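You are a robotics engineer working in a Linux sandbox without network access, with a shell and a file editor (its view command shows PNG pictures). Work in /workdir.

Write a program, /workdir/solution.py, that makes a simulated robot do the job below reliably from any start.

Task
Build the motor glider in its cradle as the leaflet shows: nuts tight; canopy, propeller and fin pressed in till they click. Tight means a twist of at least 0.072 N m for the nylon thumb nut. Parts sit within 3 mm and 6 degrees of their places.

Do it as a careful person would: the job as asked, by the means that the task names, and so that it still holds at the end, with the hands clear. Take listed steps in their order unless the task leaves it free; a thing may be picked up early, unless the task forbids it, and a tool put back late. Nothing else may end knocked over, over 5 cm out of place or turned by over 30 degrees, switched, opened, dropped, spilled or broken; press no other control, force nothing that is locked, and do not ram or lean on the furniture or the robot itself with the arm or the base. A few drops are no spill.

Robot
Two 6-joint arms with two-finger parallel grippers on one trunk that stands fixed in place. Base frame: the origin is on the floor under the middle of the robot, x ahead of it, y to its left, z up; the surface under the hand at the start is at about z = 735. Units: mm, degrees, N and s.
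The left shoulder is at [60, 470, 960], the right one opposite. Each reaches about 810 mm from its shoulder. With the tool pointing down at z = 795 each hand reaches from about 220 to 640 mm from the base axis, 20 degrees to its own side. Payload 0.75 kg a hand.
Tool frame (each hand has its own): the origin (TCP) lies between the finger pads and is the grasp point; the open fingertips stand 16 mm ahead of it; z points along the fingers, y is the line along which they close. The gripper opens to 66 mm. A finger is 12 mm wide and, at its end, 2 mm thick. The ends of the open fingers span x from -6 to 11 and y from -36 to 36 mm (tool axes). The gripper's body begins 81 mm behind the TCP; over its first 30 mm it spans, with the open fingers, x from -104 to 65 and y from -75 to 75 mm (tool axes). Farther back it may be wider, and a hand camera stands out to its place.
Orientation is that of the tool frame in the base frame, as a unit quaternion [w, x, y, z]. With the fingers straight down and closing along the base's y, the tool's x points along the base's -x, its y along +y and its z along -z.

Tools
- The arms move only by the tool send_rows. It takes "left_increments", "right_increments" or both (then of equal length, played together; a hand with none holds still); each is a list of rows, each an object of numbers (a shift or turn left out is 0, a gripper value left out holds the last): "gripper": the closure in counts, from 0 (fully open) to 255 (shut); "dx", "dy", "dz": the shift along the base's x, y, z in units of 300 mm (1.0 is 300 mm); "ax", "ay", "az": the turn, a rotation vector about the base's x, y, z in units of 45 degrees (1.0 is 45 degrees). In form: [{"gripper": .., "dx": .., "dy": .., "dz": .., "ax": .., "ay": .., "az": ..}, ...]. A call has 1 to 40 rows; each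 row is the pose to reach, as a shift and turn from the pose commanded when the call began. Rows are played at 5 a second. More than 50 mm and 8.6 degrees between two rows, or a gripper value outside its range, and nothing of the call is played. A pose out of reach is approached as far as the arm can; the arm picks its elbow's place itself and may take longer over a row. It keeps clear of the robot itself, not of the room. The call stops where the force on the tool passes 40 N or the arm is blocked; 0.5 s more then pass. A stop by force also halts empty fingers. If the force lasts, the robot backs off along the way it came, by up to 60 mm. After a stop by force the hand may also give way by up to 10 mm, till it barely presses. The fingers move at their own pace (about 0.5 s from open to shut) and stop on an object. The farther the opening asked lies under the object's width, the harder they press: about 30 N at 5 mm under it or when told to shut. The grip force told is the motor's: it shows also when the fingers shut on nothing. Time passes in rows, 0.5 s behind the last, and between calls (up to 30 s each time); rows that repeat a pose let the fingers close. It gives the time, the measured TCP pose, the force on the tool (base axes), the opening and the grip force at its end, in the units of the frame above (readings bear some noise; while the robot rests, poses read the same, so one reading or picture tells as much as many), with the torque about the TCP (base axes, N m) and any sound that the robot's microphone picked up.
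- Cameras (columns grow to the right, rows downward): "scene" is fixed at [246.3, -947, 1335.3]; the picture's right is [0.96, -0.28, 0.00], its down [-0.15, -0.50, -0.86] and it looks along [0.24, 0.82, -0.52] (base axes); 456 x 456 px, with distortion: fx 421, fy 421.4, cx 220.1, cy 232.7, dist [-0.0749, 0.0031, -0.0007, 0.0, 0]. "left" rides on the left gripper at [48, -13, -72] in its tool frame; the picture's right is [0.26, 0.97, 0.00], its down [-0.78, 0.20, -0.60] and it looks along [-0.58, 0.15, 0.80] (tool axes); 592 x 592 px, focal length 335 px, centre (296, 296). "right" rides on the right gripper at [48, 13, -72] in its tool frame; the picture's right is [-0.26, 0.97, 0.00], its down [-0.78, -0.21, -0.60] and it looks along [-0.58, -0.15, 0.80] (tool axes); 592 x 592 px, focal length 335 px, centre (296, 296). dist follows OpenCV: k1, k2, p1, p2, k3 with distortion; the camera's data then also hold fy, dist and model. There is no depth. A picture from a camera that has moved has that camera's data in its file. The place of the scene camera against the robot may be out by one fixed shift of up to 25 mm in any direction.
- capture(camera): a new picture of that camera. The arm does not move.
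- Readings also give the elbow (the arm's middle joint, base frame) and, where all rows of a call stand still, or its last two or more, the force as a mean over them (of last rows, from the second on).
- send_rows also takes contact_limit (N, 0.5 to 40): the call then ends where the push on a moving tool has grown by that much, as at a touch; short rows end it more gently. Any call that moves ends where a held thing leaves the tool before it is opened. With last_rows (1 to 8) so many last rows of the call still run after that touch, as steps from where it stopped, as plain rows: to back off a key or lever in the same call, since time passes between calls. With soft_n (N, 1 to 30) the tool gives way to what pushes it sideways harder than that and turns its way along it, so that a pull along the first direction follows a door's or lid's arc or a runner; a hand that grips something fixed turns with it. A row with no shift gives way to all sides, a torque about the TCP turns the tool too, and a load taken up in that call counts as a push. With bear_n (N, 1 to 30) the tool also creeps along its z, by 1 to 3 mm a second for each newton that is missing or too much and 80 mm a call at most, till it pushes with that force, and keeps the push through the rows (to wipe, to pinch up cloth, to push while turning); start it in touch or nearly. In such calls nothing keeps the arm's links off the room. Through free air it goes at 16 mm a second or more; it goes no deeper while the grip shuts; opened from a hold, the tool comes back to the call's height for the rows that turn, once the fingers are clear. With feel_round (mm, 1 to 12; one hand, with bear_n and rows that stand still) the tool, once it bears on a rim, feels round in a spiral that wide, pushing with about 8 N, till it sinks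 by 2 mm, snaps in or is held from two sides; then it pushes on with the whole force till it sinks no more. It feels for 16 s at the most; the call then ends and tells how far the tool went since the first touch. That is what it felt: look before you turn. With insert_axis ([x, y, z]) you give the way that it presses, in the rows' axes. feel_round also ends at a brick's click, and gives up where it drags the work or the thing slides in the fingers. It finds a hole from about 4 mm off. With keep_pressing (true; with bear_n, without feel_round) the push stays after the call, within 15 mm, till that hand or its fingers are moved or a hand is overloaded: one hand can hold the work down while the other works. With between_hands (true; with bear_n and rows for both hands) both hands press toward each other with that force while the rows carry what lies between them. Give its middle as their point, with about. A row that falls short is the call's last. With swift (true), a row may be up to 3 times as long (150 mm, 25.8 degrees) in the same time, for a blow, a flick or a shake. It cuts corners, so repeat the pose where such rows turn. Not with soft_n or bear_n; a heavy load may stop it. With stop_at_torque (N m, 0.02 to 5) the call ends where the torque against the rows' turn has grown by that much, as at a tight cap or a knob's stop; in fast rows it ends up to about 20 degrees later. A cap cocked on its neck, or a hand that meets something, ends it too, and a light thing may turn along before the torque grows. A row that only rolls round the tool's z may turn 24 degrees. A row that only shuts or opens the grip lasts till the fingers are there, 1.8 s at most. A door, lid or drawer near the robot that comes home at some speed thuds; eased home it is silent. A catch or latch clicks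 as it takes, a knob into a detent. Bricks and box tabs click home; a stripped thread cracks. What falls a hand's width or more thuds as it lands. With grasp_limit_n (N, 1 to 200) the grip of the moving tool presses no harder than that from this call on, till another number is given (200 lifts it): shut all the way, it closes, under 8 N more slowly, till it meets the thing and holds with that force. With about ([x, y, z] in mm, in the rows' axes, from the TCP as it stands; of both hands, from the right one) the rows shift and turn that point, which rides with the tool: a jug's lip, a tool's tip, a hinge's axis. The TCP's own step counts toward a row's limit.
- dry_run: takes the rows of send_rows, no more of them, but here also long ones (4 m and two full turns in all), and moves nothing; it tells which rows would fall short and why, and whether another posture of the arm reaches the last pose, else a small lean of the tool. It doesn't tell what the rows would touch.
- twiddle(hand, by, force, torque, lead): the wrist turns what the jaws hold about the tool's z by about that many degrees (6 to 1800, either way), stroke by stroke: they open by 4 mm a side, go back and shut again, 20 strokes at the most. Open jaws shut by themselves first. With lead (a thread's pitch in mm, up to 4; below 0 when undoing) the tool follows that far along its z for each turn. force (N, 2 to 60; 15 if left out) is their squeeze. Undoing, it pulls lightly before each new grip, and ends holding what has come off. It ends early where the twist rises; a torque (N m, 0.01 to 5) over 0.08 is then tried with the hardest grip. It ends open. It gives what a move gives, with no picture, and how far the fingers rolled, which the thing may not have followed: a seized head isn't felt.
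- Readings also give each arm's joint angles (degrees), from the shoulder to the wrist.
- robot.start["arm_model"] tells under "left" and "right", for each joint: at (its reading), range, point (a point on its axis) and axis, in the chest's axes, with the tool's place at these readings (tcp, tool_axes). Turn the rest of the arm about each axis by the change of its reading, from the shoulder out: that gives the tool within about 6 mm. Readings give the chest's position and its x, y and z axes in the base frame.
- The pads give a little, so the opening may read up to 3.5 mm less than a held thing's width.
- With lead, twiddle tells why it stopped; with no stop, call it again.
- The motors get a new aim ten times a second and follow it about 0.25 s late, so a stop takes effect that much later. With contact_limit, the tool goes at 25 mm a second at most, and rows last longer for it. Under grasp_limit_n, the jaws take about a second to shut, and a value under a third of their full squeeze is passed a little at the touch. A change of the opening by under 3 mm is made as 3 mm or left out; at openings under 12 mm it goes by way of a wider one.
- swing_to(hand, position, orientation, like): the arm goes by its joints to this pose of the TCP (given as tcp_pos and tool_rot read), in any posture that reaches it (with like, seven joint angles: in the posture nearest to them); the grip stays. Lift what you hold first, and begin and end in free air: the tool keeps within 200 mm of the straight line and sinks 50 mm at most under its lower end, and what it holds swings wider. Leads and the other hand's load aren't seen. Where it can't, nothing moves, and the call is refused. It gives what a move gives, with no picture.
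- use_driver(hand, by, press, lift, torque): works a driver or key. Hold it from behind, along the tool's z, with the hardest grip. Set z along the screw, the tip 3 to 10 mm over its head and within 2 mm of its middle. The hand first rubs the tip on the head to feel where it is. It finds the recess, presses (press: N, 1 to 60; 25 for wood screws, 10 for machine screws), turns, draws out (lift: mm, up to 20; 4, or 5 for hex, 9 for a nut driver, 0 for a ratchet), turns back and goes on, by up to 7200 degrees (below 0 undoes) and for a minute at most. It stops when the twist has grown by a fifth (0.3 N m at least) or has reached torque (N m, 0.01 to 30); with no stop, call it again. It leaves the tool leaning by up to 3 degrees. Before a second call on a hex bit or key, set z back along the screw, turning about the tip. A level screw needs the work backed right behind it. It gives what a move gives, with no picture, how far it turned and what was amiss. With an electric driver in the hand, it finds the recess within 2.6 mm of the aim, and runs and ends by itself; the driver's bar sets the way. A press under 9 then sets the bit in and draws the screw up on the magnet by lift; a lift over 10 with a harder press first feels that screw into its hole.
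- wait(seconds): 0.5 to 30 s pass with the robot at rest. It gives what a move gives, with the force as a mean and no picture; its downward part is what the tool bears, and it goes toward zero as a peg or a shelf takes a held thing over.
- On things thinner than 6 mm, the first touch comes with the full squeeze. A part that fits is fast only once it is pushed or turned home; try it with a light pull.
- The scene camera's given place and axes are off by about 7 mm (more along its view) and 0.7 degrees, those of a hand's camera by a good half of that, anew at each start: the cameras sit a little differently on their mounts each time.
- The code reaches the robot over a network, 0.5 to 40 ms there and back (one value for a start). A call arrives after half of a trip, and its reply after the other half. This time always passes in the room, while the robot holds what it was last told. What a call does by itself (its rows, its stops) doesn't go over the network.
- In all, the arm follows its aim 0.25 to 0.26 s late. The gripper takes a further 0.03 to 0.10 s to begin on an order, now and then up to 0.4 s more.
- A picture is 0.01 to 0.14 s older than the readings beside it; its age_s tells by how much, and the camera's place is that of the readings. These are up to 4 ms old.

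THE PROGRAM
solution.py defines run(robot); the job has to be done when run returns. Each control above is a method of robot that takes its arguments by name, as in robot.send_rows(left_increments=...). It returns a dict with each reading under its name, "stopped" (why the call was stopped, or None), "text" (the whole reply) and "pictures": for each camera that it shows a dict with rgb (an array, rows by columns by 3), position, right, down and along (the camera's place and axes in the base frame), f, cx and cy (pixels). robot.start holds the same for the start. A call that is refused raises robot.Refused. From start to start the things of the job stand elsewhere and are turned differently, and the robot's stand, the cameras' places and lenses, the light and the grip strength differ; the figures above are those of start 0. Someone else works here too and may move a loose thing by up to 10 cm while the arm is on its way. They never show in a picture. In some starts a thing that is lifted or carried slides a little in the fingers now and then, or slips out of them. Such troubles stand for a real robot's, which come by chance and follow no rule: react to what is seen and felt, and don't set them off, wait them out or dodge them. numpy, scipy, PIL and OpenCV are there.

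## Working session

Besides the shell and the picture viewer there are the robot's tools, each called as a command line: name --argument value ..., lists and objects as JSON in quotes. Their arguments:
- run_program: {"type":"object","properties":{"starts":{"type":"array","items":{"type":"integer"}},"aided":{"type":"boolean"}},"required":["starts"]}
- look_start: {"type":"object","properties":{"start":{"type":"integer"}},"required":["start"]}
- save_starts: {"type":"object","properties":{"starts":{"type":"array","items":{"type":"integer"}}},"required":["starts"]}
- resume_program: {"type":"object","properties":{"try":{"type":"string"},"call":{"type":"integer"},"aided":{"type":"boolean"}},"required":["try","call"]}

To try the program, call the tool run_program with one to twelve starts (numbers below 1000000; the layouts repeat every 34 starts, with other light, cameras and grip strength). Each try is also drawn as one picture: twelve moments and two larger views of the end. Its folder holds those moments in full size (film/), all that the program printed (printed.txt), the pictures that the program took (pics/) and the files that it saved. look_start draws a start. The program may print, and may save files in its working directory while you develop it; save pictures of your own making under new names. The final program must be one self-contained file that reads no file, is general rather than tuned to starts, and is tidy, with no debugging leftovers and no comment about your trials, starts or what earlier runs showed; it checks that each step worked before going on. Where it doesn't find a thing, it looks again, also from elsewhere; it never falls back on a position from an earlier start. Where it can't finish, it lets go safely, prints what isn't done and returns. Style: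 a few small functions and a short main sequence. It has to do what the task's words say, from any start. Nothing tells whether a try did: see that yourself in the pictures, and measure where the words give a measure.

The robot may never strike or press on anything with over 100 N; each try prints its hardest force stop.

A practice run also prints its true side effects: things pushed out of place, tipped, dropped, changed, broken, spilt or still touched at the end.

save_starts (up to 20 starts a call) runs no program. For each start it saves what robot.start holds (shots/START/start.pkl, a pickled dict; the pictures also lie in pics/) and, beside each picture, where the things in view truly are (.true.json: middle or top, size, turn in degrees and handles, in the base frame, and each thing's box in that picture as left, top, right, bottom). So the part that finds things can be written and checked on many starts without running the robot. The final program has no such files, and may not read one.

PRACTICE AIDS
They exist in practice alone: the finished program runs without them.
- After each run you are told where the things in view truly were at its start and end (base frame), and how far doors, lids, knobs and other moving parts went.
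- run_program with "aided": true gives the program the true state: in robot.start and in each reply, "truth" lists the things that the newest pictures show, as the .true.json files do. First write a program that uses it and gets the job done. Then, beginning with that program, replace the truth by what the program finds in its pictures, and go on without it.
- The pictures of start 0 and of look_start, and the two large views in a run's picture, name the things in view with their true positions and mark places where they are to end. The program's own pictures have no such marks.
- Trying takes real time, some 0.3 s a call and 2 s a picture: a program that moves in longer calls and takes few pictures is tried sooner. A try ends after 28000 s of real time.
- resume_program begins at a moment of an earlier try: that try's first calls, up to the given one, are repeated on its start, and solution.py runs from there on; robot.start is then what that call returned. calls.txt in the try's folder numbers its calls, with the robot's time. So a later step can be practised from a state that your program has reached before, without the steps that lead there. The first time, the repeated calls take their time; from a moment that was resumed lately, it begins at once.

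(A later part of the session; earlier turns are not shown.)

```bash
cd /workdir; sed -n 236,262p src/c_view.py; sed -n 1,22p src/d_arm.py; cat src/g_find.py
```

```text
        return 4 * sure + spread(1, 1, 1, 0.2, 0.2, 0.2) if agree > max(100, 0.6 * expected) else None

    def fit_grid(self, doubt):
        """Refines the camera's pose from the grid; returns the weight of that measurement, or None if there is none."""
        pixels, directions = self.grid_lines()
        steep = self.rays(pixels)[:, 2] < -0.3
        pixels, directions, guess = pixels[steep], directions[steep], self.camera
        if len(pixels) < 100:
            return None
        planes = unit(np.cross(self.rays(pixels), self.rays(pixels + directions)))
        axes = (np.abs(planes[:, 1]) < np.abs(planes[:, 0])).astype(int)
        straight = np.abs(planes[np.arange(len(axes)), axes]) < 0.12
        pixels, along = pixels[straight], np.eye(3)[axes[straight]]
        for scale in (8, 5, 3, 2, 1, 1, 0.6, 0.6):
            rays, spots = self.rays(pixels), self.on_level(pixels, 0)
            for i, lines in enumerate(GRID):
                spots[:, i] = np.where(along[:, i], spots[:, i], lines[np.abs(spots[:, i, None] - lines).argmin(1)])
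            planes = np.cross(spots - self.camera[:3, 3], along)
            gain = self.focal / norm((planes @ self.camera[:3, :3])[:, :2], axis=1) / (rays @ self.camera[:3, 2])
            miss = gain * np.sum(planes * rays, 1)
            slopes = gain[:, None] * np.c_[np.cross(rays, along), np.radians(np.cross(rays, planes))]
            weighted = slopes.T / (1 + (miss / scale) ** 2) ** 2 / 4
            self.camera = moved(self.camera, -np.linalg.solve(weighted @ slopes + inv(doubt) / 4, weighted @ miss + inv(doubt) / 4 @ between(guess, self.camera)))
        agree = np.abs(miss) < 1.2
        return weighted @ slopes + inv(doubt) / 4 if agree.sum() > 80 and agree.mean() > 0.6 else None
from c_view import *  #DEV


# ---------------------------------------------------------------- the arms

UPPER_ARM, FOREARM, HAND = np.array([59.55, 0.0, 300.0]), 300.0, 199.8
LOWEST, HIGHEST = np.array([-120, -90, 18, -150, 12, -166]), np.array([120, 66, 160, 150, 120, 166])
STICTION = np.array([0.23, 0.42, 0.3, 0.07, 0.07, 0.07])
STIFFNESS = np.radians([43, 265, 227, 78, 37, 10.4]) * 1000
SCATTER = spread(0.8, 0.8, 0.8, 0.25, 0.25, 0.25)


def tool_for(joints):
    """The tool's pose, from the shoulder."""
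    upper = rot(joints[0] * Z) @ rot(joints[1] * Y)
    fore = upper @ rot(joints[2] * Y)
    hand = fore @ rot(joints[3] * Z) @ rot(joints[4] * Y) @ rot(joints[5] * Z)
    return pose(upper @ UPPER_ARM + FOREARM * fore[:, 2] + HAND * hand[:, 2], hand)


def joints_for(tools):
    """Joint angles for one or many tool poses; out of reach the arm is stretched toward them."""
from f_plan import *  #DEV


# ---------------------------------------------------------------- finding and measuring

CELLS = corners(np.arange(-225, 351, 25), np.arange(-550, 551, 25), [3])
OPEN_HAND = fingers(66)
SQUARES = 49.5 * np.array([0 * X, X, -X, Y, -Y])
Hint = collections.namedtuple('Hint', 'score frame sure part spot')


def screens(bench, arm, but=None):
    """What may hide a part from an arm's camera."""
    held = [] if arm.load in (None, but) else [(arm.load.shape, arm.tool @ arm.hold)]
    return bench.things(but) + [arm.hand] + held


def looking_at(arm, target, distance, azimuth, elevation):
    """The tool's pose with its camera that far from a target, looking down on it."""
    turn = rot(azimuth * Z) @ rot((elevation + 127) * Y)
    return pose(target - distance * rot(azimuth * Z) @ rot(elevation * Y) @ X - turn @ arm.mount[:3, 3], turn)


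def find_bearings(bench, arm, count):
    """Looks at the board from several sides until the arm knows where it stands, and on which of the grid's squares."""
    side, landmarks, votes = np.array([1, 1 if arm.side == 'left' else -1, 1]), bench.landmarks(), []
    for target, azimuth, elevation, gap in 2 * [((-20, 120, 0), -45, 60, 66), ((0, 300, 0), 15, 70, 30), ((20, 330, 0), -10, 50, 66),
                                                ((-60, 40, 0), -60, 70, 66), ((-80, 250, 0), -25, 75, 66)]:
        bench.travel(arm, looking_at(arm, side * target, 300, side[1] * azimuth, elevation), gap if arm.mount_quality else 66)
        picture = arm.capture()
        arm.find_fingers(picture)
        view = arm.look(picture, landmarks)
        if arm.located:
            votes.append([view.fit(landmarks, pose(shift), spread(1, 1, 0.1, 0.1, 0.1, 0.1), [arm.hand], (4, 2))[2] for shift in SQUARES])
            note('squares', votes[-1])  #DEV
        if len(votes) >= count:
            best, second = np.argsort(np.sum(votes, 0))[:-3:-1]
            if best == 0 and np.sum(votes, 0)[best] > np.sum(votes, 0)[second] + 30:
                return
            if best != 0:
                arm.board_moved(SQUARES[best], 0.1)
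                votes = []
    raise Trouble('the board is not found')


def wake(bench):
    """Calibrates both arms on the board, and notes where it stands."""
    for arm in bench.arms:
        picture = bench.robot.start['pictures'][arm.side]
        arm.find_fingers(picture)
        arm.look(picture, bench.landmarks())
    for arm in bench.arms:
        find_bearings(bench, arm, 3)
    bench.board_home = bench.board_place()


def in_sight(bench, view, tool, points):
    """Which points a hand's camera would see past the fingers, the stands and the glider."""
    pixels, away = view.project(points), norm(points - view.camera[:3, 3], axis=1)
    seen = view.inside(pixels, 35) & (away < 420)
    for shape, frame in bench.things()[:2] + [(OPEN_HAND, tool)]:
        seen[seen] = view.depths(pixels[seen], shape, frame).min(0) > away[seen] - 12
    return seen


def outlooks(bench):
    """Poses from which a hand can look round, each with the cells that its camera has in plain sight."""
    result = []
    for arm, waist, far, lean, roll in itertools.product(bench.arms, range(-60, 61, 15), range(300, 651, 70), (-30, -10, 10), (-60, 0, 60)):
        tool = arm.ends(arm.errors)[0] @ pose(turn=waist * Z) @ pose((far, 0, -20), (180 - lean) * Y) @ pose(turn=roll * Z)
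        if -170 < tool[0, 3] < 230 and abs(tool[1, 3]) < 470 and strain(arm.joints_at(tool)) < 2:
            result.append((arm, tool, in_sight(bench, View.planned(tool @ arm.mount), tool, CELLS)))
    return result


def overhang(points):
    """How far points lie beyond the board's edge."""
    return (np.abs(points[..., :2]) - BOARD_HALF).max(-1)


def propped(part, frame):
    """A part that lies level across the board's edge, tipped over it until it meets the table."""
    middle, points = apply(frame, part.shape.middle), apply(frame, part.shape.points)
    axis = np.argmax(np.abs(middle[:2]) - BOARD_HALF)
    out = np.sign(middle[axis]) * np.eye(3)[axis]
    beyond = (points[points[:, 2] < 3] @ out).max() - BOARD_HALF[axis]
    return moved(frame, np.r_[0, 0, 0, np.degrees(np.arcsin(BOARD_THICKNESS / max(beyond, 19))) * np.cross(Z, out)], BOARD_HALF[axis] * out)


def ways_to_lie(bench, part, view, pixel):
    """Groups of frames in which a part could rest behind a pixel: on the board, the table, their edge or something else."""
    away = min(view.depths(pixel[None], *thing).min() for thing in bench.things(part)[1:])
    tops = [(view.camera[:3, 3] + away * view.rays(pixel[None])[0])[2]] if away < np.inf else []
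    for level, rest in itertools.product([0, -BOARD_THICKNESS / 2, -BOARD_THICKNESS] + tops, part.rests):
        middle = view.on_level(pixel, level + apply(rest, part.shape.middle)[2])[0]
        frames = [pose((*middle[:2], level), turn * Z) @ rest for turn in range(0, 360, 15)]
        inmost = [overhang(apply(frame, part.shape.points)).min() for frame in frames]
        if level == -BOARD_THICKNESS:
            yield [frame for frame, reach in zip(frames, inmost) if reach > -6]
        elif level == -BOARD_THICKNESS / 2:
            frames = [propped(part, pose(-level * Z) @ frame) for frame, reach in zip(frames, inmost) if reach < 0 and overhang(middle) > -4]
            yield [frame for frame in frames if apply(frame, part.shape.points)[:, 2].min() < 1 - BOARD_THICKNESS]
        elif overhang(middle) < 5:
            yield frames


def play(part, frame):
    """How far a resting part may be from where it is thought to be."""
    flat = min(angle(frame[2, :3], rest[2, :3]) for rest in part.rests) < 2 and apply(frame, part.shape.points)[:, 2].min() < 1.5
    return spread(4, 4, 0.2, 0.3, 0.3, 8) if flat and frame is not part.home else spread(4, 4, 1, 3, 3, 8)


def likelihood(part, frame):
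    """A bonus for standing upright, or for having toppled away from the board."""
    middle = apply(frame, part.shape.middle)
    outward = unit(np.sign(middle[:2]) * np.maximum(np.abs(middle[:2]) - BOARD_HALF + 30, 0))
    steady = frame[2, 2] > 0.999 and overhang(middle) < -8
    return 0.04 * frame[2, 2] + 0.03 * frame[:2, 2] @ outward + (0.05 if part.upset else 0.15) * steady


def sightings(bench, arm, view, part):
    """The patches of a view that have a part's colour and about its size, each with where it lies."""
    logs, body, others = np.log(view.rgb + 8) - arm.mat_colour, part.shape.solids[0], screens(bench, arm, part)
    hidden, sides, pulled = view.cover(others), np.ptp(body.points, axis=0), bench.board_home[0] - bench.board_distance()
    built_in = [(other.shape, bench.fuselage @ other.seat) for other in bench.parts if other.done]
    blocked = view.cover([thing for thing in others + built_in if thing[0].solids[0].tint not in (None, PALE)]) if part.vivid else hidden
    for hull in view.patches(logs @ np.array(body.tint, 'f4'), blocked, 17 if part.name == 'servo' else 3):
        patch = Patch(hull, hidden)
        spot, colour = view.on_level(patch.centre, 8)[0], np.median(logs[tuple((np.argwhere(patch.mask) + patch.corner[::-1]).T)], 0)
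        colour[::2] -= colour[1]
        area = patch.mask.sum() * (apply(inv(view.camera), spot)[2] / view.focal) ** 2 / sides.prod()
        on_table = overhang(spot) < 12 or (-185 < spot[0] - pulled < 310 and abs(spot[1]) < 600)
        if on_table and 0.25 / sides.max() < area < 3 * norm(1 / sides) and np.all((colour > part.hue[0]) & (colour < part.hue[1])):
            yield patch, spot


def recognise(bench, arm, view, part, patch, earlier=()):
    """How well a patch is explained by a part, in this view and earlier ones; the best frame for it; and whether that is certain."""
    body, others, found = part.shape.solids[0], screens(bench, arm, part), [(0, None, False)]

    def aligned(frame):
        for _ in range(2):
            overlap, _, off = patch.match(view.project(apply(frame, body.points)))
            frame = pose(np.subtract(*view.on_level(patch.centre - [off, 0 * off], apply(frame, body.middle)[2]))) @ frame
        return overlap + likelihood(part, frame), frame

    tries = [entry for frames in ways_to_lie(bench, part, view, patch.centre)
             for entry in sorted(map(aligned, frames), key=lambda entry: -entry[0])[:4 // len(part.twins) or 1]]
    for _, guess in [entry for entry in sorted(tries, key=lambda entry: -entry[0])[:20] if entry[0] > 0.6]:
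        middle = apply(guess, part.shape.middle)
        frame, _, agree, expected = view.fit(part.shape, guess, play(part, guess), others, (6, 3, 2), middle)
        overlap, shown, _ = patch.match(view.project(apply(frame, body.points)))
        if overlap > 0.6 and agree > max(9, 0.4 * expected) and room(bench.obstacles(part), apply(frame, part.cloud)) > -4:
            checks = [other.fit(part.shape, frame, spread(0.4, 0.4, 0.1, 0.1, 0.1, 0.5), bench.things(part) + [other.hand], (3, 2), middle)[2:]
                      for other in earlier if other.inside(other.project(middle), 0) and angle(middle - other.camera[:3, 3], middle - view.camera[:3, 3]) > 10]
            agreed, checked = np.sum([(0, 0)] + checks, 0)
            share, near = (agree + agreed) / (expected + checked + 5), norm(middle - view.camera[:3, 3]) < 150 + 2 * body.radius
            sure = shown > 0.75 and overlap > 0.65 and (agree > 0.7 * expected and near or share > 0.65 and agreed > 15)
            note('try', part.name, middle, frame[2, :3], overlap, shown, agree, expected, agreed, checked)  #DEV
            found.append((0.5 * overlap + share + likelihood(part, frame), frame, sure))
    return max(found, key=lambda entry: entry[0])


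def spot_parts(bench, arm, view, earlier, hints):
    """Looks in a view for the parts whose places are not known, the bigger ones first, and adds what it sees to the hints.

    Once a part is certain to be at a spot, the best reading of that spot tells how it lies.
    """
    passed = set()
    for part in sorted(bench.parts, key=lambda part: -np.prod(part.shape.high - part.shape.low)):
        usual = [part.home] * (part.home is not None) + [bench.fuselage @ part.seat] * (part.lost_at is not None)
        if part.frame is not None or part.name in passed or any(measure(bench, arm, view, part, guess) for guess in usual):
            continue
        found = [Hint(*recognise(bench, arm, view, part, patch, earlier), part, spot) for patch, spot in sightings(bench, arm, view, part)]
        hints += found
        [note('hint', part.name, hint.score, apply(hint.frame, part.shape.middle), hint.frame[2, :3], hint.sure) for hint in found if hint.score]  #DEV
        if sure := max((hint for hint in found if hint.sure), key=lambda hint: hint.score, default=None):
            same = [hint for hint in hints if hint.score and hint.part.name == part.name and norm(apply(hint.frame - sure.frame, part.shape.middle)) < 12]
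            part.frame = max(same, key=lambda hint: hint.score + 0.05 * (hint is sure)).frame
            note('spotted', part.name, sure.score, apply(part.frame, part.shape.middle), part.frame[2, :3])  #DEV
        else:
            passed.add(part.name)


def vantage(bench, part, spot, earlier):
    """An arm and a pose for a close look at a spot, from another side than the earlier views."""
    radius, choices = part.shape.solids[0].radius, []
    around = np.r_[ring(min(radius, 50) + 6, *spot, 8), 4 * [spot]]
    for arm, azimuth, elevation, more in itertools.product(bench.arms, range(-120, 121, 30), (45, 58, 72, 86, 100), (0, 50, 110)):
        tool = looking_at(arm, spot, 135 + 2 * min(radius, 80) + more, azimuth, elevation)
        fresh = min([25] + [angle(spot - view.camera[:3, 3], spot - apply(tool, arm.mount[:3, 3])) for view in earlier])
        choices.append((strain(arm.joints_at(tool)) + more / 25 + abs(elevation - 58) / 20 - fresh / 8, arm, tool))
    rated = []
    for cost, arm, tool in sorted(choices, key=lambda choice: choice[0])[:40]:
        if cost < np.inf and room(bench.obstacles(), apply(tool, hand_cloud(66)[0])) > 20 and apply(tool, PINCH)[2] > 50:
            view = View.planned(tool @ arm.mount)
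            rated.append((cost + 0.7 * np.sum(~in_sight(bench, view, tool, around)), arm, tool))
    return min(rated, key=lambda choice: choice[0])[1:] if rated else None


def search(bench, wanted):
    """Looks round until these parts are found, first near where they were last, and takes a close look at whatever may be one."""
    hope, wanted = np.where(overhang(CELLS) < 40, 1.0, 0.2), [part for part in wanted if part.frame is None]
    if not wanted:
        return
    for part in wanted:
        if part.lost_at is not None:
            hope += 20 * (norm((CELLS - part.lost_at)[:, :2], axis=1) < 120)
    choices, views, hints, tried, surveys = outlooks(bench), [], [], [], 0
    while any(part.frame is None for part in wanted):
        if len(views) == 36:
            raise Trouble(f"not found: {', '.join(part.name for part in wanted if part.frame is None)}")
        missing, lying = [part.name for part in wanted if part.frame is None], bench.things()[2:]
        rated = [(score - 0.6 * sum(name == part.name and norm(spot - old) < 30 for name, old in tried), part, spot)
                 for score, _, _, part, spot in hints if part.name in missing and (not lying or room(lying, spot[None]) > 3)]
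        score, part, spot = max(rated, key=lambda hint: hint[0], default=(-1, None, None))
        if score > max(1.55 - 0.3 * surveys, 0.72):
            tried.append((part.name, spot))
            place = vantage(bench, part, spot, views)
        else:
            hinted = sum(norm(CELLS - spot, axis=1) < 30 for _, _, spot in rated) > 0
            arm, tool, seen = choices.pop(np.argmax([hope * (1 + 5 * hinted) @ seen for _, _, seen in choices]))
            place, hope, surveys = (arm, tool), hope * np.where(seen, 0.1, 1), surveys + 1
        if place:
            bench.travel(*place, 66)
            views.append(place[0].look())
            spot_parts(bench, place[0], views[-1], views[:-1], hints)


def measure(bench, arm, view, part, guess):
    """Refines where a resting part is from a guess; tells whether it is there."""
    middle, others = apply(guess, part.shape.middle), screens(bench, arm, part)
    fits = [view.fit(part.shape, guess, play(part, guess), others, (12, 6, 3, 2), middle)]
    if quality(fits[0]) < 0.75:
        turns = [turn * (guess[:3, 1] if part.home is not None else Z) for turn in range(-16, 17, 4)]
        start = view.seek(part.shape, [moved(guess, np.r_[0, 0, 0, turn], middle) for turn in turns], corners(*2 * [np.arange(-12, 13, 1.5)], [0]))
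        fits.append(view.fit(part.shape, start, play(part, guess), others, (6, 3, 2), middle))
    frame, _, agree, expected = max(fits, key=quality)
    note('measure', part.name, [fit[2:] for fit in fits], between(guess, frame, middle))  #DEV
    if agree > max(15, 0.52 * expected):
        part.frame = frame
        return True
    return False


def squashed(arm):
    """The shape of the held part; foam is narrower in the grip."""
    if not arm.load.foam:
        return arm.load.shape
    return arm.load.shape.at(np.diag([*(1 + (min((arm.gap + 1) / arm.width, 1) - 1) * arm.hold[1, :3].round() ** 2), 1]))


def measure_load(bench, arm, view, doubt, turns=((0, 0, 0),)):
    """Refines how a part sits in the fingers, in which it may have made one of some turns; searches farther where it has slipped."""
    tool, part, shape = arm.tool, arm.load, squashed(arm)
    pinch, others = apply(tool, PINCH), screens(bench, arm, part)
    guesses = [tool @ moved(arm.hold, np.r_[0, 0, 0, turn], PINCH) for turn in turns]
    fits = [max((view.fit(shape, guess, turned(doubt, tool), others, (10, 5, 3, 2), pinch) for guess in guesses), key=quality)]
    arm.hold = inv(tool) @ (guesses[0] if len(turns) == 1 else fits[0][0])
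    if quality(fits[0]) < 0.75:
        frames = [tool @ moved(arm.hold, np.r_[0, 0, 0, turn * Y], PINCH) for turn in range(-24, 25, 4)]
        start = view.seek(shape, frames, corners(np.arange(-9, 10, 1.5), [0], np.arange(-6, 10, 1.5)) @ tool[:3, :3].T)
        fits.append(view.fit(shape, start, turned(spread(2, 1, 2, 2, 4, 2), tool), others, (8, 5, 3, 2), pinch))
    frame, _, agree, expected = fits[-1] if quality(fits[-1]) > max(0.6, quality(fits[0]) + 0.15) else fits[0]
    note('load', part.name, [fit[2:] for fit in fits], between(arm.hold, inv(tool) @ frame, PINCH))  #DEV
    if agree > max(12, 0.45 * expected):
        arm.hold = inv(tool) @ frame


def measure_glider(bench, arm, view, point, slid, sunk):
    """Refines where the glider lies; it has a little play in its cradle, slides along it and gives under a push."""
    others, shifts = [thing for thing in screens(bench, arm) if thing[0] is not bench.glider], np.arange(-12, 12.1, 0.5)
    guess, doubt = moved(FUSELAGE_HOME, bench.fuselage[1, 3] * Y), spread(0.7, 0.6, sunk, sunk / 4, 0.7, 0.2)

    def oddness(shift):
        return np.minimum((shift / slid) ** 2, 10)

    shift = shifts[np.argmax(view.slide(bench.glider, guess, others, shifts) - oddness(shifts))]
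    fits = [view.fit(bench.glider, moved(guess, along * Y), doubt, others, (10, 5, 3, 2), point) for along in {0, shift * (abs(shift) > 1)}]
    if max(map(quality, fits)) < 0.65:
        frames = [moved(FUSELAGE_HOME, (0, 0, 0, 0, 0, turn)) for turn in (0, -1.5, 1.5)]
        start = view.seek(bench.glider, frames, corners(np.arange(-3, 3.1), np.arange(-4, 20), np.arange(-2, 2.1)))
        far = view.fit(bench.glider, start, doubt + spread(1, 3, 1, 0.3, 1, 0.5), others, (6, 3, 2), point)
        fits += [far] if quality(far) > max(map(quality, fits)) + 0.15 else []
    frame, _, agree, expected = max(fits, key=lambda fit: fit[2] - oddness(fit[0][1, 3] - guess[1, 3]))
    note('glider', [fit[2:] for fit in fits], between(FUSELAGE_HOME, frame, point))  #DEV
    if agree > max(20, 0.5 * expected):
        bench.fuselage = frame


def measure_seated(bench, arm, part):
    """Measures a part that has been let go at its seat; tells whether it is seen there."""
    view, middle = arm.look(), apply(part.frame, part.shape.middle)
    measure_glider(bench, arm, view, middle, 1.5, 0.3)
    seat, others = bench.fuselage @ part.seat, screens(bench, arm, part)
    guesses = [part.frame] + [pose(height * part.way) @ seat for height in (0, part.depth / 2, part.depth)]
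    snug = view.fit(part.shape, seat, spread(0.5, 0.5, 0.4, 1, 1, 1), others, (10, 5, 3, 2), middle)
    loose = max((view.fit(part.shape, guess, spread(2, 2, 2, 5, 5, 5), others, (12, 6, 3, 2), middle) for guess in guesses), key=quality)
    frame, _, agree, expected = loose if quality(loose) > quality(snug) + 0.08 else snug
    note('seated', part.name, snug[2:], loose[2:], between(seat, frame, middle))  #DEV
    if agree > max(12, 0.55 * expected):
        part.frame = frame
        return True
    return False


def inspect(bench, part, arm=None):
    """Finds out how a part lies at its seat, from where the arm is or else from other sides."""
    spot, views = apply(part.frame, part.shape.middle), []
    if arm and measure_seated(bench, arm, part):
        return
    for attempt in range(2):
        if place := vantage(bench, part, spot, views):
            bench.travel(*place, 66)
            if measure_seated(bench, place[0], part):
                return
            views.append(View.planned(place[1] @ place[0].mount))
    part.lose(spot)
    raise Trouble(f'the {part.name} is not seen in its seat')


def misfit(bench, part):
    """How far a part is out of its seat, beside it and turned from it."""
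    if part.frame is None:
        return np.full(3, np.inf)
    seat = bench.fuselage @ part.seat
    miss = min((between(seat, part.frame @ twin, apply(seat, part.shape.middle)) for twin in part.twins), key=lambda miss: norm(miss[3:]))
    out = miss[:3] @ part.way
    return np.array([out, norm(miss[:3] - out * part.way), norm(miss[3:5] if len(part.twins) > 2 else miss[3:])])


def entered(bench, part):
    """Whether a part is at least part way in its seat."""
    return np.all(misfit(bench, part) < (part.thread + max(part.depth - 3, 2), 2.5, 8 + 2 * part.thread))


def is_flush(bench, part):
    return bool(np.all(misfit(bench, part) < (1.5, 2.2, 5)))


def is_home(bench, part):
    return part.clicked if part.clicks else is_flush(bench, part)
```

```bash
cd /workdir; cat src/h_job.py
```

```text
from g_find import *  #DEV


# ---------------------------------------------------------------- taking and putting down

def rehearse(arm, goal, straight, way=Z):
    """Practises an approach short of its end, until the hand arrives on the mark."""
    for attempt in range(4):
        arm.close_in(goal, straight, way)
        miss = arm.miss(goal, apply(goal, PINCH))
        note('rehearsed', miss)  #DEV
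        if norm(miss[:3]) < 2.5:
            break


def arrive(arm, goal, straight, way=Z):
    """Comes to a pose, again if the hand ends off the mark."""
    for attempt in range(6):
        arm.close_in(goal, straight, way)
        miss = arm.miss(goal, apply(goal, PINCH))
        note('arrived', miss, arm.force)  #DEV
        if norm(miss[:3]) < 1.6 + 0.4 * attempt:
            return
        if miss[:3] @ way > 3 and arm.force @ way > 7:
            break
    raise Trouble('the hand does not get there')


def take(bench, arm, part, grip, hold, gap):
    """Grips a part with the tool at a pose in the part's frame; it ends in the grip of that number."""
    width, tool = part.widths[grip], part.frame @ hold
    pinch, points = apply(tool, PINCH), apply(part.frame, part.cloud)
    rise = points[norm((points - pinch)[:, :2], axis=1) < 45, 2].max() - pinch[2] + 6
    rise = max(rise, bench.headroom(apply(tool, hand_cloud(gap)[0]), part))
    bench.travel(arm, pose((rise + 10) * Z) @ tool @ pose(-25 * Z), gap)
    view = arm.look()
    if not measure(bench, arm, view, part, part.frame) and len(view.samples(part.shape, part.frame, screens(bench, arm, part))[0]) > 20:
        part.lose(pinch)
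        raise Trouble(f'the {part.name} is not where it was')
    if norm(apply(part.frame @ hold, PINCH) - pinch) > 6 and not bench.opening(part, part.frame, hold, width):
        raise Trouble(f'the {part.name} needs another grip')
    rehearse(arm, pose((rise + 2) * Z) @ part.frame @ hold, min(rise, 18))
    measure(bench, arm, arm.look(), part, part.frame)
    arrive(arm, part.frame @ hold, rise)
    arm.grip(0, part.squeeze)
    arm.step([np.zeros(6)] * 2)
    arm.load, arm.hold, arm.width = part, inv(arm.tool) @ part.frame, width
    note('gripped', arm.gap, arm.squeeze, width, between(hold, inv(arm.hold))[:3], arm.force)  #DEV
    if not arm.holds():
        raise Trouble(f'the {part.name} was missed')
    arm.hold[1, 3] -= apply(arm.hold @ hold, PINCH)[1]
    skew = rotvec(inv(part.grips[grip]) @ hold)
    measure_load(bench, arm, arm.look(), spread(2, 1, 1, 2, 1, 3), np.linspace(skew, 0 * skew, 1 + round(norm(skew) / 6)))


def lift(bench, arm):
    """Raises the part just gripped clear of the things round it."""
    part, shift, start = arm.load, bench.way_out(arm), arm.tool
    part.source, part.frame = part.frame if apply(start, PINCH)[2] < 45 else part.source, None
    height = max(part.depth + 15, bench.headroom(apply(start, arm.cloud(arm.gap)) + shift))
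    note('lift', shift, height)  #DEV
    for step in ([5 * Z, 5 * Z + shift] if shift.any() else []) + [height * Z + shift]:
        arm.glide(pose(step) @ start)


def release(bench, arm):
    """Opens the fingers, slowly where foam has to spring back, and draws them clear."""
    part = arm.load
    part.frame, arm.load = arm.tool @ arm.hold, None
    gap = bench.opening(part, part.frame, inv(arm.hold), arm.width) or arm.width + 7
    if part.foam and arm.gap < arm.width - 4:
        arm.step([np.zeros(6)] * 12, np.linspace(arm.gap, arm.width + 3.5, 12))
    arm.grip(gap)
    arm.glide(pose(35 * Z) @ arm.tool)


def look_at_load(bench, arm, doubt):
    view = arm.look()
    if not arm.holds():
        raise Trouble(f'the {arm.load.name} has slipped out')
    measure_load(bench, arm, view, doubt)
    return view


def put_down(bench, arm, frame):
    """Sets the held part down on the board."""
    bench.travel(arm, pose(40 * Z) @ frame @ inv(arm.hold))
    look_at_load(bench, arm, spread(0.7, 0.3, 0.7, 0.3, 1, 0.3))
    goal = frame @ inv(arm.hold)
    rehearse(arm, pose(12 * Z) @ goal, 12)
    arm.close_in(pose(-Z) @ goal, 12)
    arm.push(goal, -Z, frame[:3, 3], 2)
    arm.relax()
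    part = arm.load
    release(bench, arm)
    part.frame = moved(frame, (part.frame - frame)[:3, 3] * (1, 1, 0))


# ---------------------------------------------------------------- seating

def seat_at(bench, part, height):
    return bench.fuselage @ pose(part.way * (part.thread + height)) @ part.seat


def holding(bench, arm, height):
    """The tool's pose with the held part that far out of its seat."""
    return seat_at(bench, arm.load, height) @ inv(arm.hold)


def offset(bench, arm):
    """How far the held part is out of its seat, and how far beside it."""
    shift = between(seat_at(bench, arm.load, 0), arm.tool @ arm.hold)[:3]
    return shift @ arm.load.way, shift - shift @ arm.load.way * arm.load.way


def check_load(bench, arm, slid, sunk):
    """Measures the held part and the glider from where the hand is."""
    view = look_at_load(bench, arm, spread(0.7, 0.3, 0.7, 0.5, 2, 0.3))
    measure_glider(bench, arm, view, seat_at(bench, arm.load, arm.load.depth)[:3, 3], slid, sunk)
    note('offset', *offset(bench, arm), rotvec(arm.tool @ arm.hold @ inv(seat_at(bench, arm.load, 0))))  #DEV


def peephole(bench, arm):
    """A pose near the seat in which the held part hides little of it."""
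    part, mouth, choices = arm.load, seat_at(bench, arm.load, arm.load.depth)[:3, 3], []
    for shift in ((0, 0, 25), (-30, 0, 25), (30, 0, 25), (0, -45, 30), (0, 45, 30), (0, 70, 25), (-65, 0, 25), (65, 0, 25)):
        tool = pose(shift) @ holding(bench, arm, part.depth + 5)
        view = View.planned(tool @ arm.mount)
        points, tangents, _ = view.samples(bench.glider, bench.fuselage, [(part.shape, tool @ arm.hold), (fingers(arm.gap), tool)])
        weights = 1 / (1 + (norm(apply(bench.fuselage, points) - mouth, axis=1) / 60) ** 2)
        free = room(bench.obstacles(), apply(tool @ arm.hold, part.cloud)) > 10
        choices.append((min(*(weights @ tangents[:, :2] ** 2), 12) - norm(shift) / 15 + 100 * free - min(strain(arm.joints_at(tool)), 50), tool))
    return max(choices, key=lambda choice: choice[0])[1]


def hover(bench, arm):
    """Measures the seat, and brings the held part in front of it."""
    part = arm.load
    bench.travel(arm, peephole(bench, arm))
    check_load(bench, arm, 3, 0.3)
    tool = holding(bench, arm, part.depth * part.drops)
    if room(bench.obstacles(), apply(tool, hand_cloud(arm.gap)[0])) < -2 or strain(arm.joints_at(tool), 6) == np.inf:
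        raise Trouble(f'the {part.name} sits badly in the fingers')
    rehearse(arm, holding(bench, arm, part.depth + 7), 12, part.way)
    check_load(bench, arm, 0.3, 0.3)


def enter(bench, arm):
    """Offers the held part to its seat, in the end also a little beside it; tells whether it went in instead of meeting the rim."""
    part, allowance = arm.load, np.zeros(3)
    past, across = min(7, 0.65 * part.depth), np.cross(part.way, X)
    height = part.depth - past
    for attempt, dither in enumerate(1.2 * np.array(5 * [0 * X] + [X, across, -X, -across])):
        arm.close_in(pose(allowance + dither) @ holding(bench, arm, height), 12 - allowance @ part.way, part.way)
        out, aside = offset(bench, arm)
        note('peck', out - height, aside, arm.force)  #DEV
        allowance = (aside - dither) * (1 - 1.2 / max(norm(aside - dither), 2)) + (out - height) * part.way
        if out < height + 3 or attempt % 3 == 2:
            check_load(bench, arm, 1, 2)
            out, aside = offset(bench, arm)
            if out < height + past / 2 and norm(aside) < 2.5:
                return True
    return False


def poise(bench, arm):
    """Brings the held part exactly over its seat, to drop in when it is let go; tells whether it is there."""
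    part, allowance = arm.load, np.zeros(3)
    for attempt in range(14):
        arm.close_in(pose(allowance) @ holding(bench, arm, part.depth + 0.5), 8)
        out, aside = offset(bench, arm)
        note('poise', out, aside, arm.force)  #DEV
        allowance = 0.4 * aside
        if norm(aside) < 0.5 + attempt / 25 and out < part.depth + 2:
            return True
    return False


def press(bench, arm):
    """Pushes the held part home, lightly or harder and harder until it clicks; tells whether it got there."""
    part, allowance = arm.load, np.zeros(3)
    for force in np.arange(3, 11 if part.name == 'canopy' else 21, 2.5) if part.clicks else [2]:
        arm.push(pose(allowance) @ holding(bench, arm, 0), -force * part.way, seat_at(bench, part, 0)[:3, 3], 2)
        out, aside = offset(bench, arm)
        allowance -= 0.7 * aside
        note('push', force, out, aside, arm.force)  #DEV
        if part.clicked or norm(aside) > 5:
            break
    arm.relax()
    return part.clicked or (part.way @ Z and out < 2.5)


def fingertip(point, lean, azimuth=0):
    """The pose of the shut fingers at a point, leaning away from the robot."""
    turn = rot(azimuth * Z) @ rot((180 - lean) * Y)
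    return pose(point - turn @ PINCH, turn)


def touch(bench, arm, tool):
    """Brings the shut fingers down to a pose."""
    bench.travel(arm, pose(40 * Z) @ tool, 0)
    arm.look()
    rehearse(arm, pose(15 * Z) @ tool, 10)
    arm.close_in(tool, 15)


def handiest(bench, point):
    """The arm that comes down on a point most upright, and its pose there."""
    choices = []
    for arm, lean, skew in itertools.product(bench.arms, range(0, 36, 2), (0, -25, 25)):
        tool = fingertip(point, lean, arm.joints_at(fingertip(point, 0))[0] + skew)
        choices.append((lean + abs(skew) / 5 + 2 * strain(arm.joints_at(pose(20 * Z) @ tool)), arm, tool))
    return min(choices, key=lambda choice: choice[0])[1:]


def tamp(bench, part):
    """Presses on top of a part that lies in its seat, until it clicks if it is one that does; gives the arm."""
    crown = apply(seat_at(bench, part, 0), part.crown)
    arm, tool = handiest(bench, crown)
    touch(bench, arm, pose(Z) @ tool)
    for force in np.arange(4, 17, 2.5) if part.clicks else [4]:
        arm.push(tool, -force * Z, crown, 2)
        part.clicked |= arm.clicked
        note('tamp', force, arm.miss(tool, crown)[:3], arm.force)  #DEV
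        if arm.clicked or norm(arm.miss(tool, crown)[:2]) > 6:
            break
    withdraw(arm)
    arm.grip(66)
    return arm


def withdraw(arm):
    arm.relax()
    arm.glide(pose(40 * Z) @ arm.tool)


# ---------------------------------------------------------------- the board

HANDY, NEAREST, LONGEST_PULL = 430, 385, 150
MIDDLE_POST = [((-13, 0, 38), 20, 40)]
END_HOLDERS = [((-10, 379, 3), 20, 10), ((-13, 145, 38), 20, 40)], [((-25, -285, 3), 32, 10), ((96, -385, 3), 30, 20)]


def take_hold(bench, arm, handles):
    """Grips the first free one of some fixtures of the board, each a point with a width and a lean; tells whether it has."""
    for point, width, lean in handles:
        tool, (cloud, slack) = fingertip(np.array(point), lean), hand_cloud(width + 20)
        way = -tool[:3, 2]
        if room(bench.obstacles()[1:], apply(tool, cloud), slack) > 1:
            bench.travel(arm, pose(50 * way + 15 * Z) @ tool, width + 20)
            arm.look()
            rehearse(arm, pose(25 * way) @ tool, 12, way)
            arrive(arm, tool, 25, way)
            arm.grip(0)
            note('handle', arm.side, arm.gap, arm.miss(tool, point))  #DEV
            if abs(arm.gap - width) < 4:
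                return True
            arm.glide(pose(45 * way) @ arm.tool, width + 20)
    return False


def haul(bench, arms, stroke, force):
    """Slides the board with the hands that hold it, each giving that force along x, and finds it again."""
    starts, rows = [arm.tool for arm in arms], {}
    shares = (1 - np.cos(np.pi * np.clip(np.arange(-4, 36) / 28, 0, 1))) / 2
    efforts = np.interp(np.arange(40), (-1, 4, 32, 37), (0, force, force, 0))
    for arm, start in zip(arms, starts):
        path = [pose(share * stroke) @ start for share in shares]
        aims = [arm.pushing(tool, effort * X, apply(tool, PINCH)) for tool, effort in zip(path, efforts)]
        rows[arm.side + '_increments'] = as_rows([between(tool_for(arm.joints), tool_for(aim)) for aim in aims])
    reply = bench.robot.send_rows(**rows)
    for arm in arms:
        arm.read(reply)
    shift = np.mean([(arm.tool - start)[:3, 3] for arm, start in zip(arms, starts)], 0) * (1, 1, 0)
    note('stroke', [between(start, arm.tool) for arm, start in zip(arms, starts)], arms[0].force)  #DEV
    for arm in bench.arms:
        arm.board_moved(shift)
    for arm in arms:
        arm.grip(arm.gap + 20)
        arm.glide(pose(-45 * arm.tool[:3, 2] + 10 * Z) @ arm.tool)
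    for part in bench.parts:
        if part.frame is not None and apply(part.frame, part.cloud)[:, 2].min() < -3:
            part.lose(part.frame[:3, 3] - shift)
    bench.park(*arms[1:])
    for arm in bench.arms:
        find_bearings(bench, arm, 1)
    note('board', [arm.board[:3, 3] for arm in bench.arms], [heading(arm.board) for arm in bench.arms])  #DEV


def draw_board(bench, distance):
    """Draws the board nearer by the cradle's middle post; tells whether it has come."""
    arm, before = max(bench.arms, key=lambda arm: arm.joints_at(fingertip(MIDDLE_POST[0][0], 40))[2]), bench.board_distance()
    for attempt in range(3):
        if bench.board_distance() > distance + 16 + 18 * (distance == HANDY) and take_hold(bench, arm, MIDDLE_POST):
            haul(bench, [arm], (distance - bench.board_distance()) * (X - 0.1 * np.sign(arm.shoulder[1]) * Y), -11)
    return bench.board_distance() < before - 8


def return_board(bench):
    """Pushes the board back to where it stood, by the holders near its ends."""
    for attempt in range(3):
        stroke = (bench.board_home - bench.board_place()) * (1, 1, 0)
        if norm(stroke) < 20:
            return
        bench.park(*bench.arms)
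        arms = [arm for arm, handles in zip(bench.arms, END_HOLDERS) if take_hold(bench, arm, handles)]
        if arms:
            haul(bench, arms, stroke, 12 * unit(stroke)[0] / len(arms))
    raise Trouble('the board is not back in its place')


def hold_board(bench, arm):
    """Presses the board down with the shut fingers, so that it stays put under a push from the side."""
    cloud, slack = hand_cloud(0)
    tools = [fingertip(point, lean) for point in corners(np.arange(-30, 91, 15), np.arange(-390, -239, 15), [0]) for lean in (0, 10, 20)]
    for tool in sorted(tools, key=lambda tool: strain(arm.joints_at(tool)) + 5 * tool[2, 2]):
        if room(bench.things(), apply(tool, cloud), slack) > 15:
            touch(bench, arm, tool)
            arm.push(tool, -25 * Z, apply(tool, PINCH))
            return


# ---------------------------------------------------------------- the nuts

def roll(arm, turns, gaps):
    """Opens the fingers and rolls the wrist through some angles, with a gap for each; gives the reason of a stop."""
    turns = np.r_[np.linspace(arm.joints[5], turns[0], 4), turns] - arm.joints[5]
    return arm.rows(np.outer(turns, np.r_[0, 0, 0, tool_for(arm.joints)[:3, 2]]), 4 * [22] + gaps)


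def straddle(bench, nut, height):
    """Brings the open fingertips of the handier arm down round a nut on its stud; gives that arm."""
    arm, tool = handiest(bench, seat_at(bench, nut, height)[:3, 3])
    tool = inv(bench.fuselage) @ tool @ pose(1.2 * X)
    bench.travel(arm, pose(30 * Z) @ bench.fuselage @ tool, 24)
    inspect(bench, nut, arm)
    if not entered(bench, nut):
        raise Trouble('the nut is not on its stud')
    rehearse(arm, pose(14 * Z) @ bench.fuselage @ tool, 12)
    arrive(arm, bench.fuselage @ tool, 14)
    return arm


def unstraddle(arm, middle):
    roll(arm, [middle], [24])
    arm.glide(pose(35 * Z) @ arm.tool)


def resists(arm, middle):
    """Twists the nut firmly, and tells whether it holds out against that."""
    roll(arm, 2 * [middle - 20], 2 * [10.5])
    stopped = arm.rows(np.outer(np.arange(5, 41, 5), np.r_[0, 0, 0, tool_for(arm.joints)[:3, 2]]), 10.5, stop_at_torque=0.09)
    note('twist', stopped, arm.joints[5] - middle, -arm.moment @ tool_for(arm.joints)[:3, 2], arm.gap, arm.squeeze)  #DEV
    return 'torque' in stopped and 12.5 < arm.gap < 19


def run_down(bench, nut):
    """Spins a nut down its stud with light strokes of the wrist; tells whether it has come to a stop."""
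    arm, stalled, stroke = straddle(bench, nut, 5), False, np.linspace(-34, 34, 4)
    middle, batches = arm.joints[5], misfit(bench, nut)[0] / 0.5
    for batch in range(int(max(batches, 0)) + 6):
        if batch > batches - 1 and (stalled := resists(arm, middle)):
            break
        stopped = roll(arm, middle + np.tile(np.r_[-stroke, stroke], 5)[4:], (5 * (4 * [22] + 4 * [13]))[4:])
        note('strokes', arm.gap, arm.squeeze, apply(arm.tool, PINCH), arm.force)  #DEV
        if not 13.5 < arm.gap < 23 or (stopped and 'left the tool' not in stopped):
            break
    unstraddle(arm, middle)
    return stalled


def tighten(bench, nut):
    """Runs a nut down until it stops, and makes sure with a fresh grip that it is tight and lies on the wing."""
    for attempt in range(4):
        if run_down(bench, nut):
            arm = straddle(bench, nut, 0)
            middle = arm.joints[5]
            tight = resists(arm, middle)
            unstraddle(arm, middle)
            inspect(bench, nut, arm)
            if tight and is_home(bench, nut):
                return
    raise Trouble('the nut does not get tight')
```

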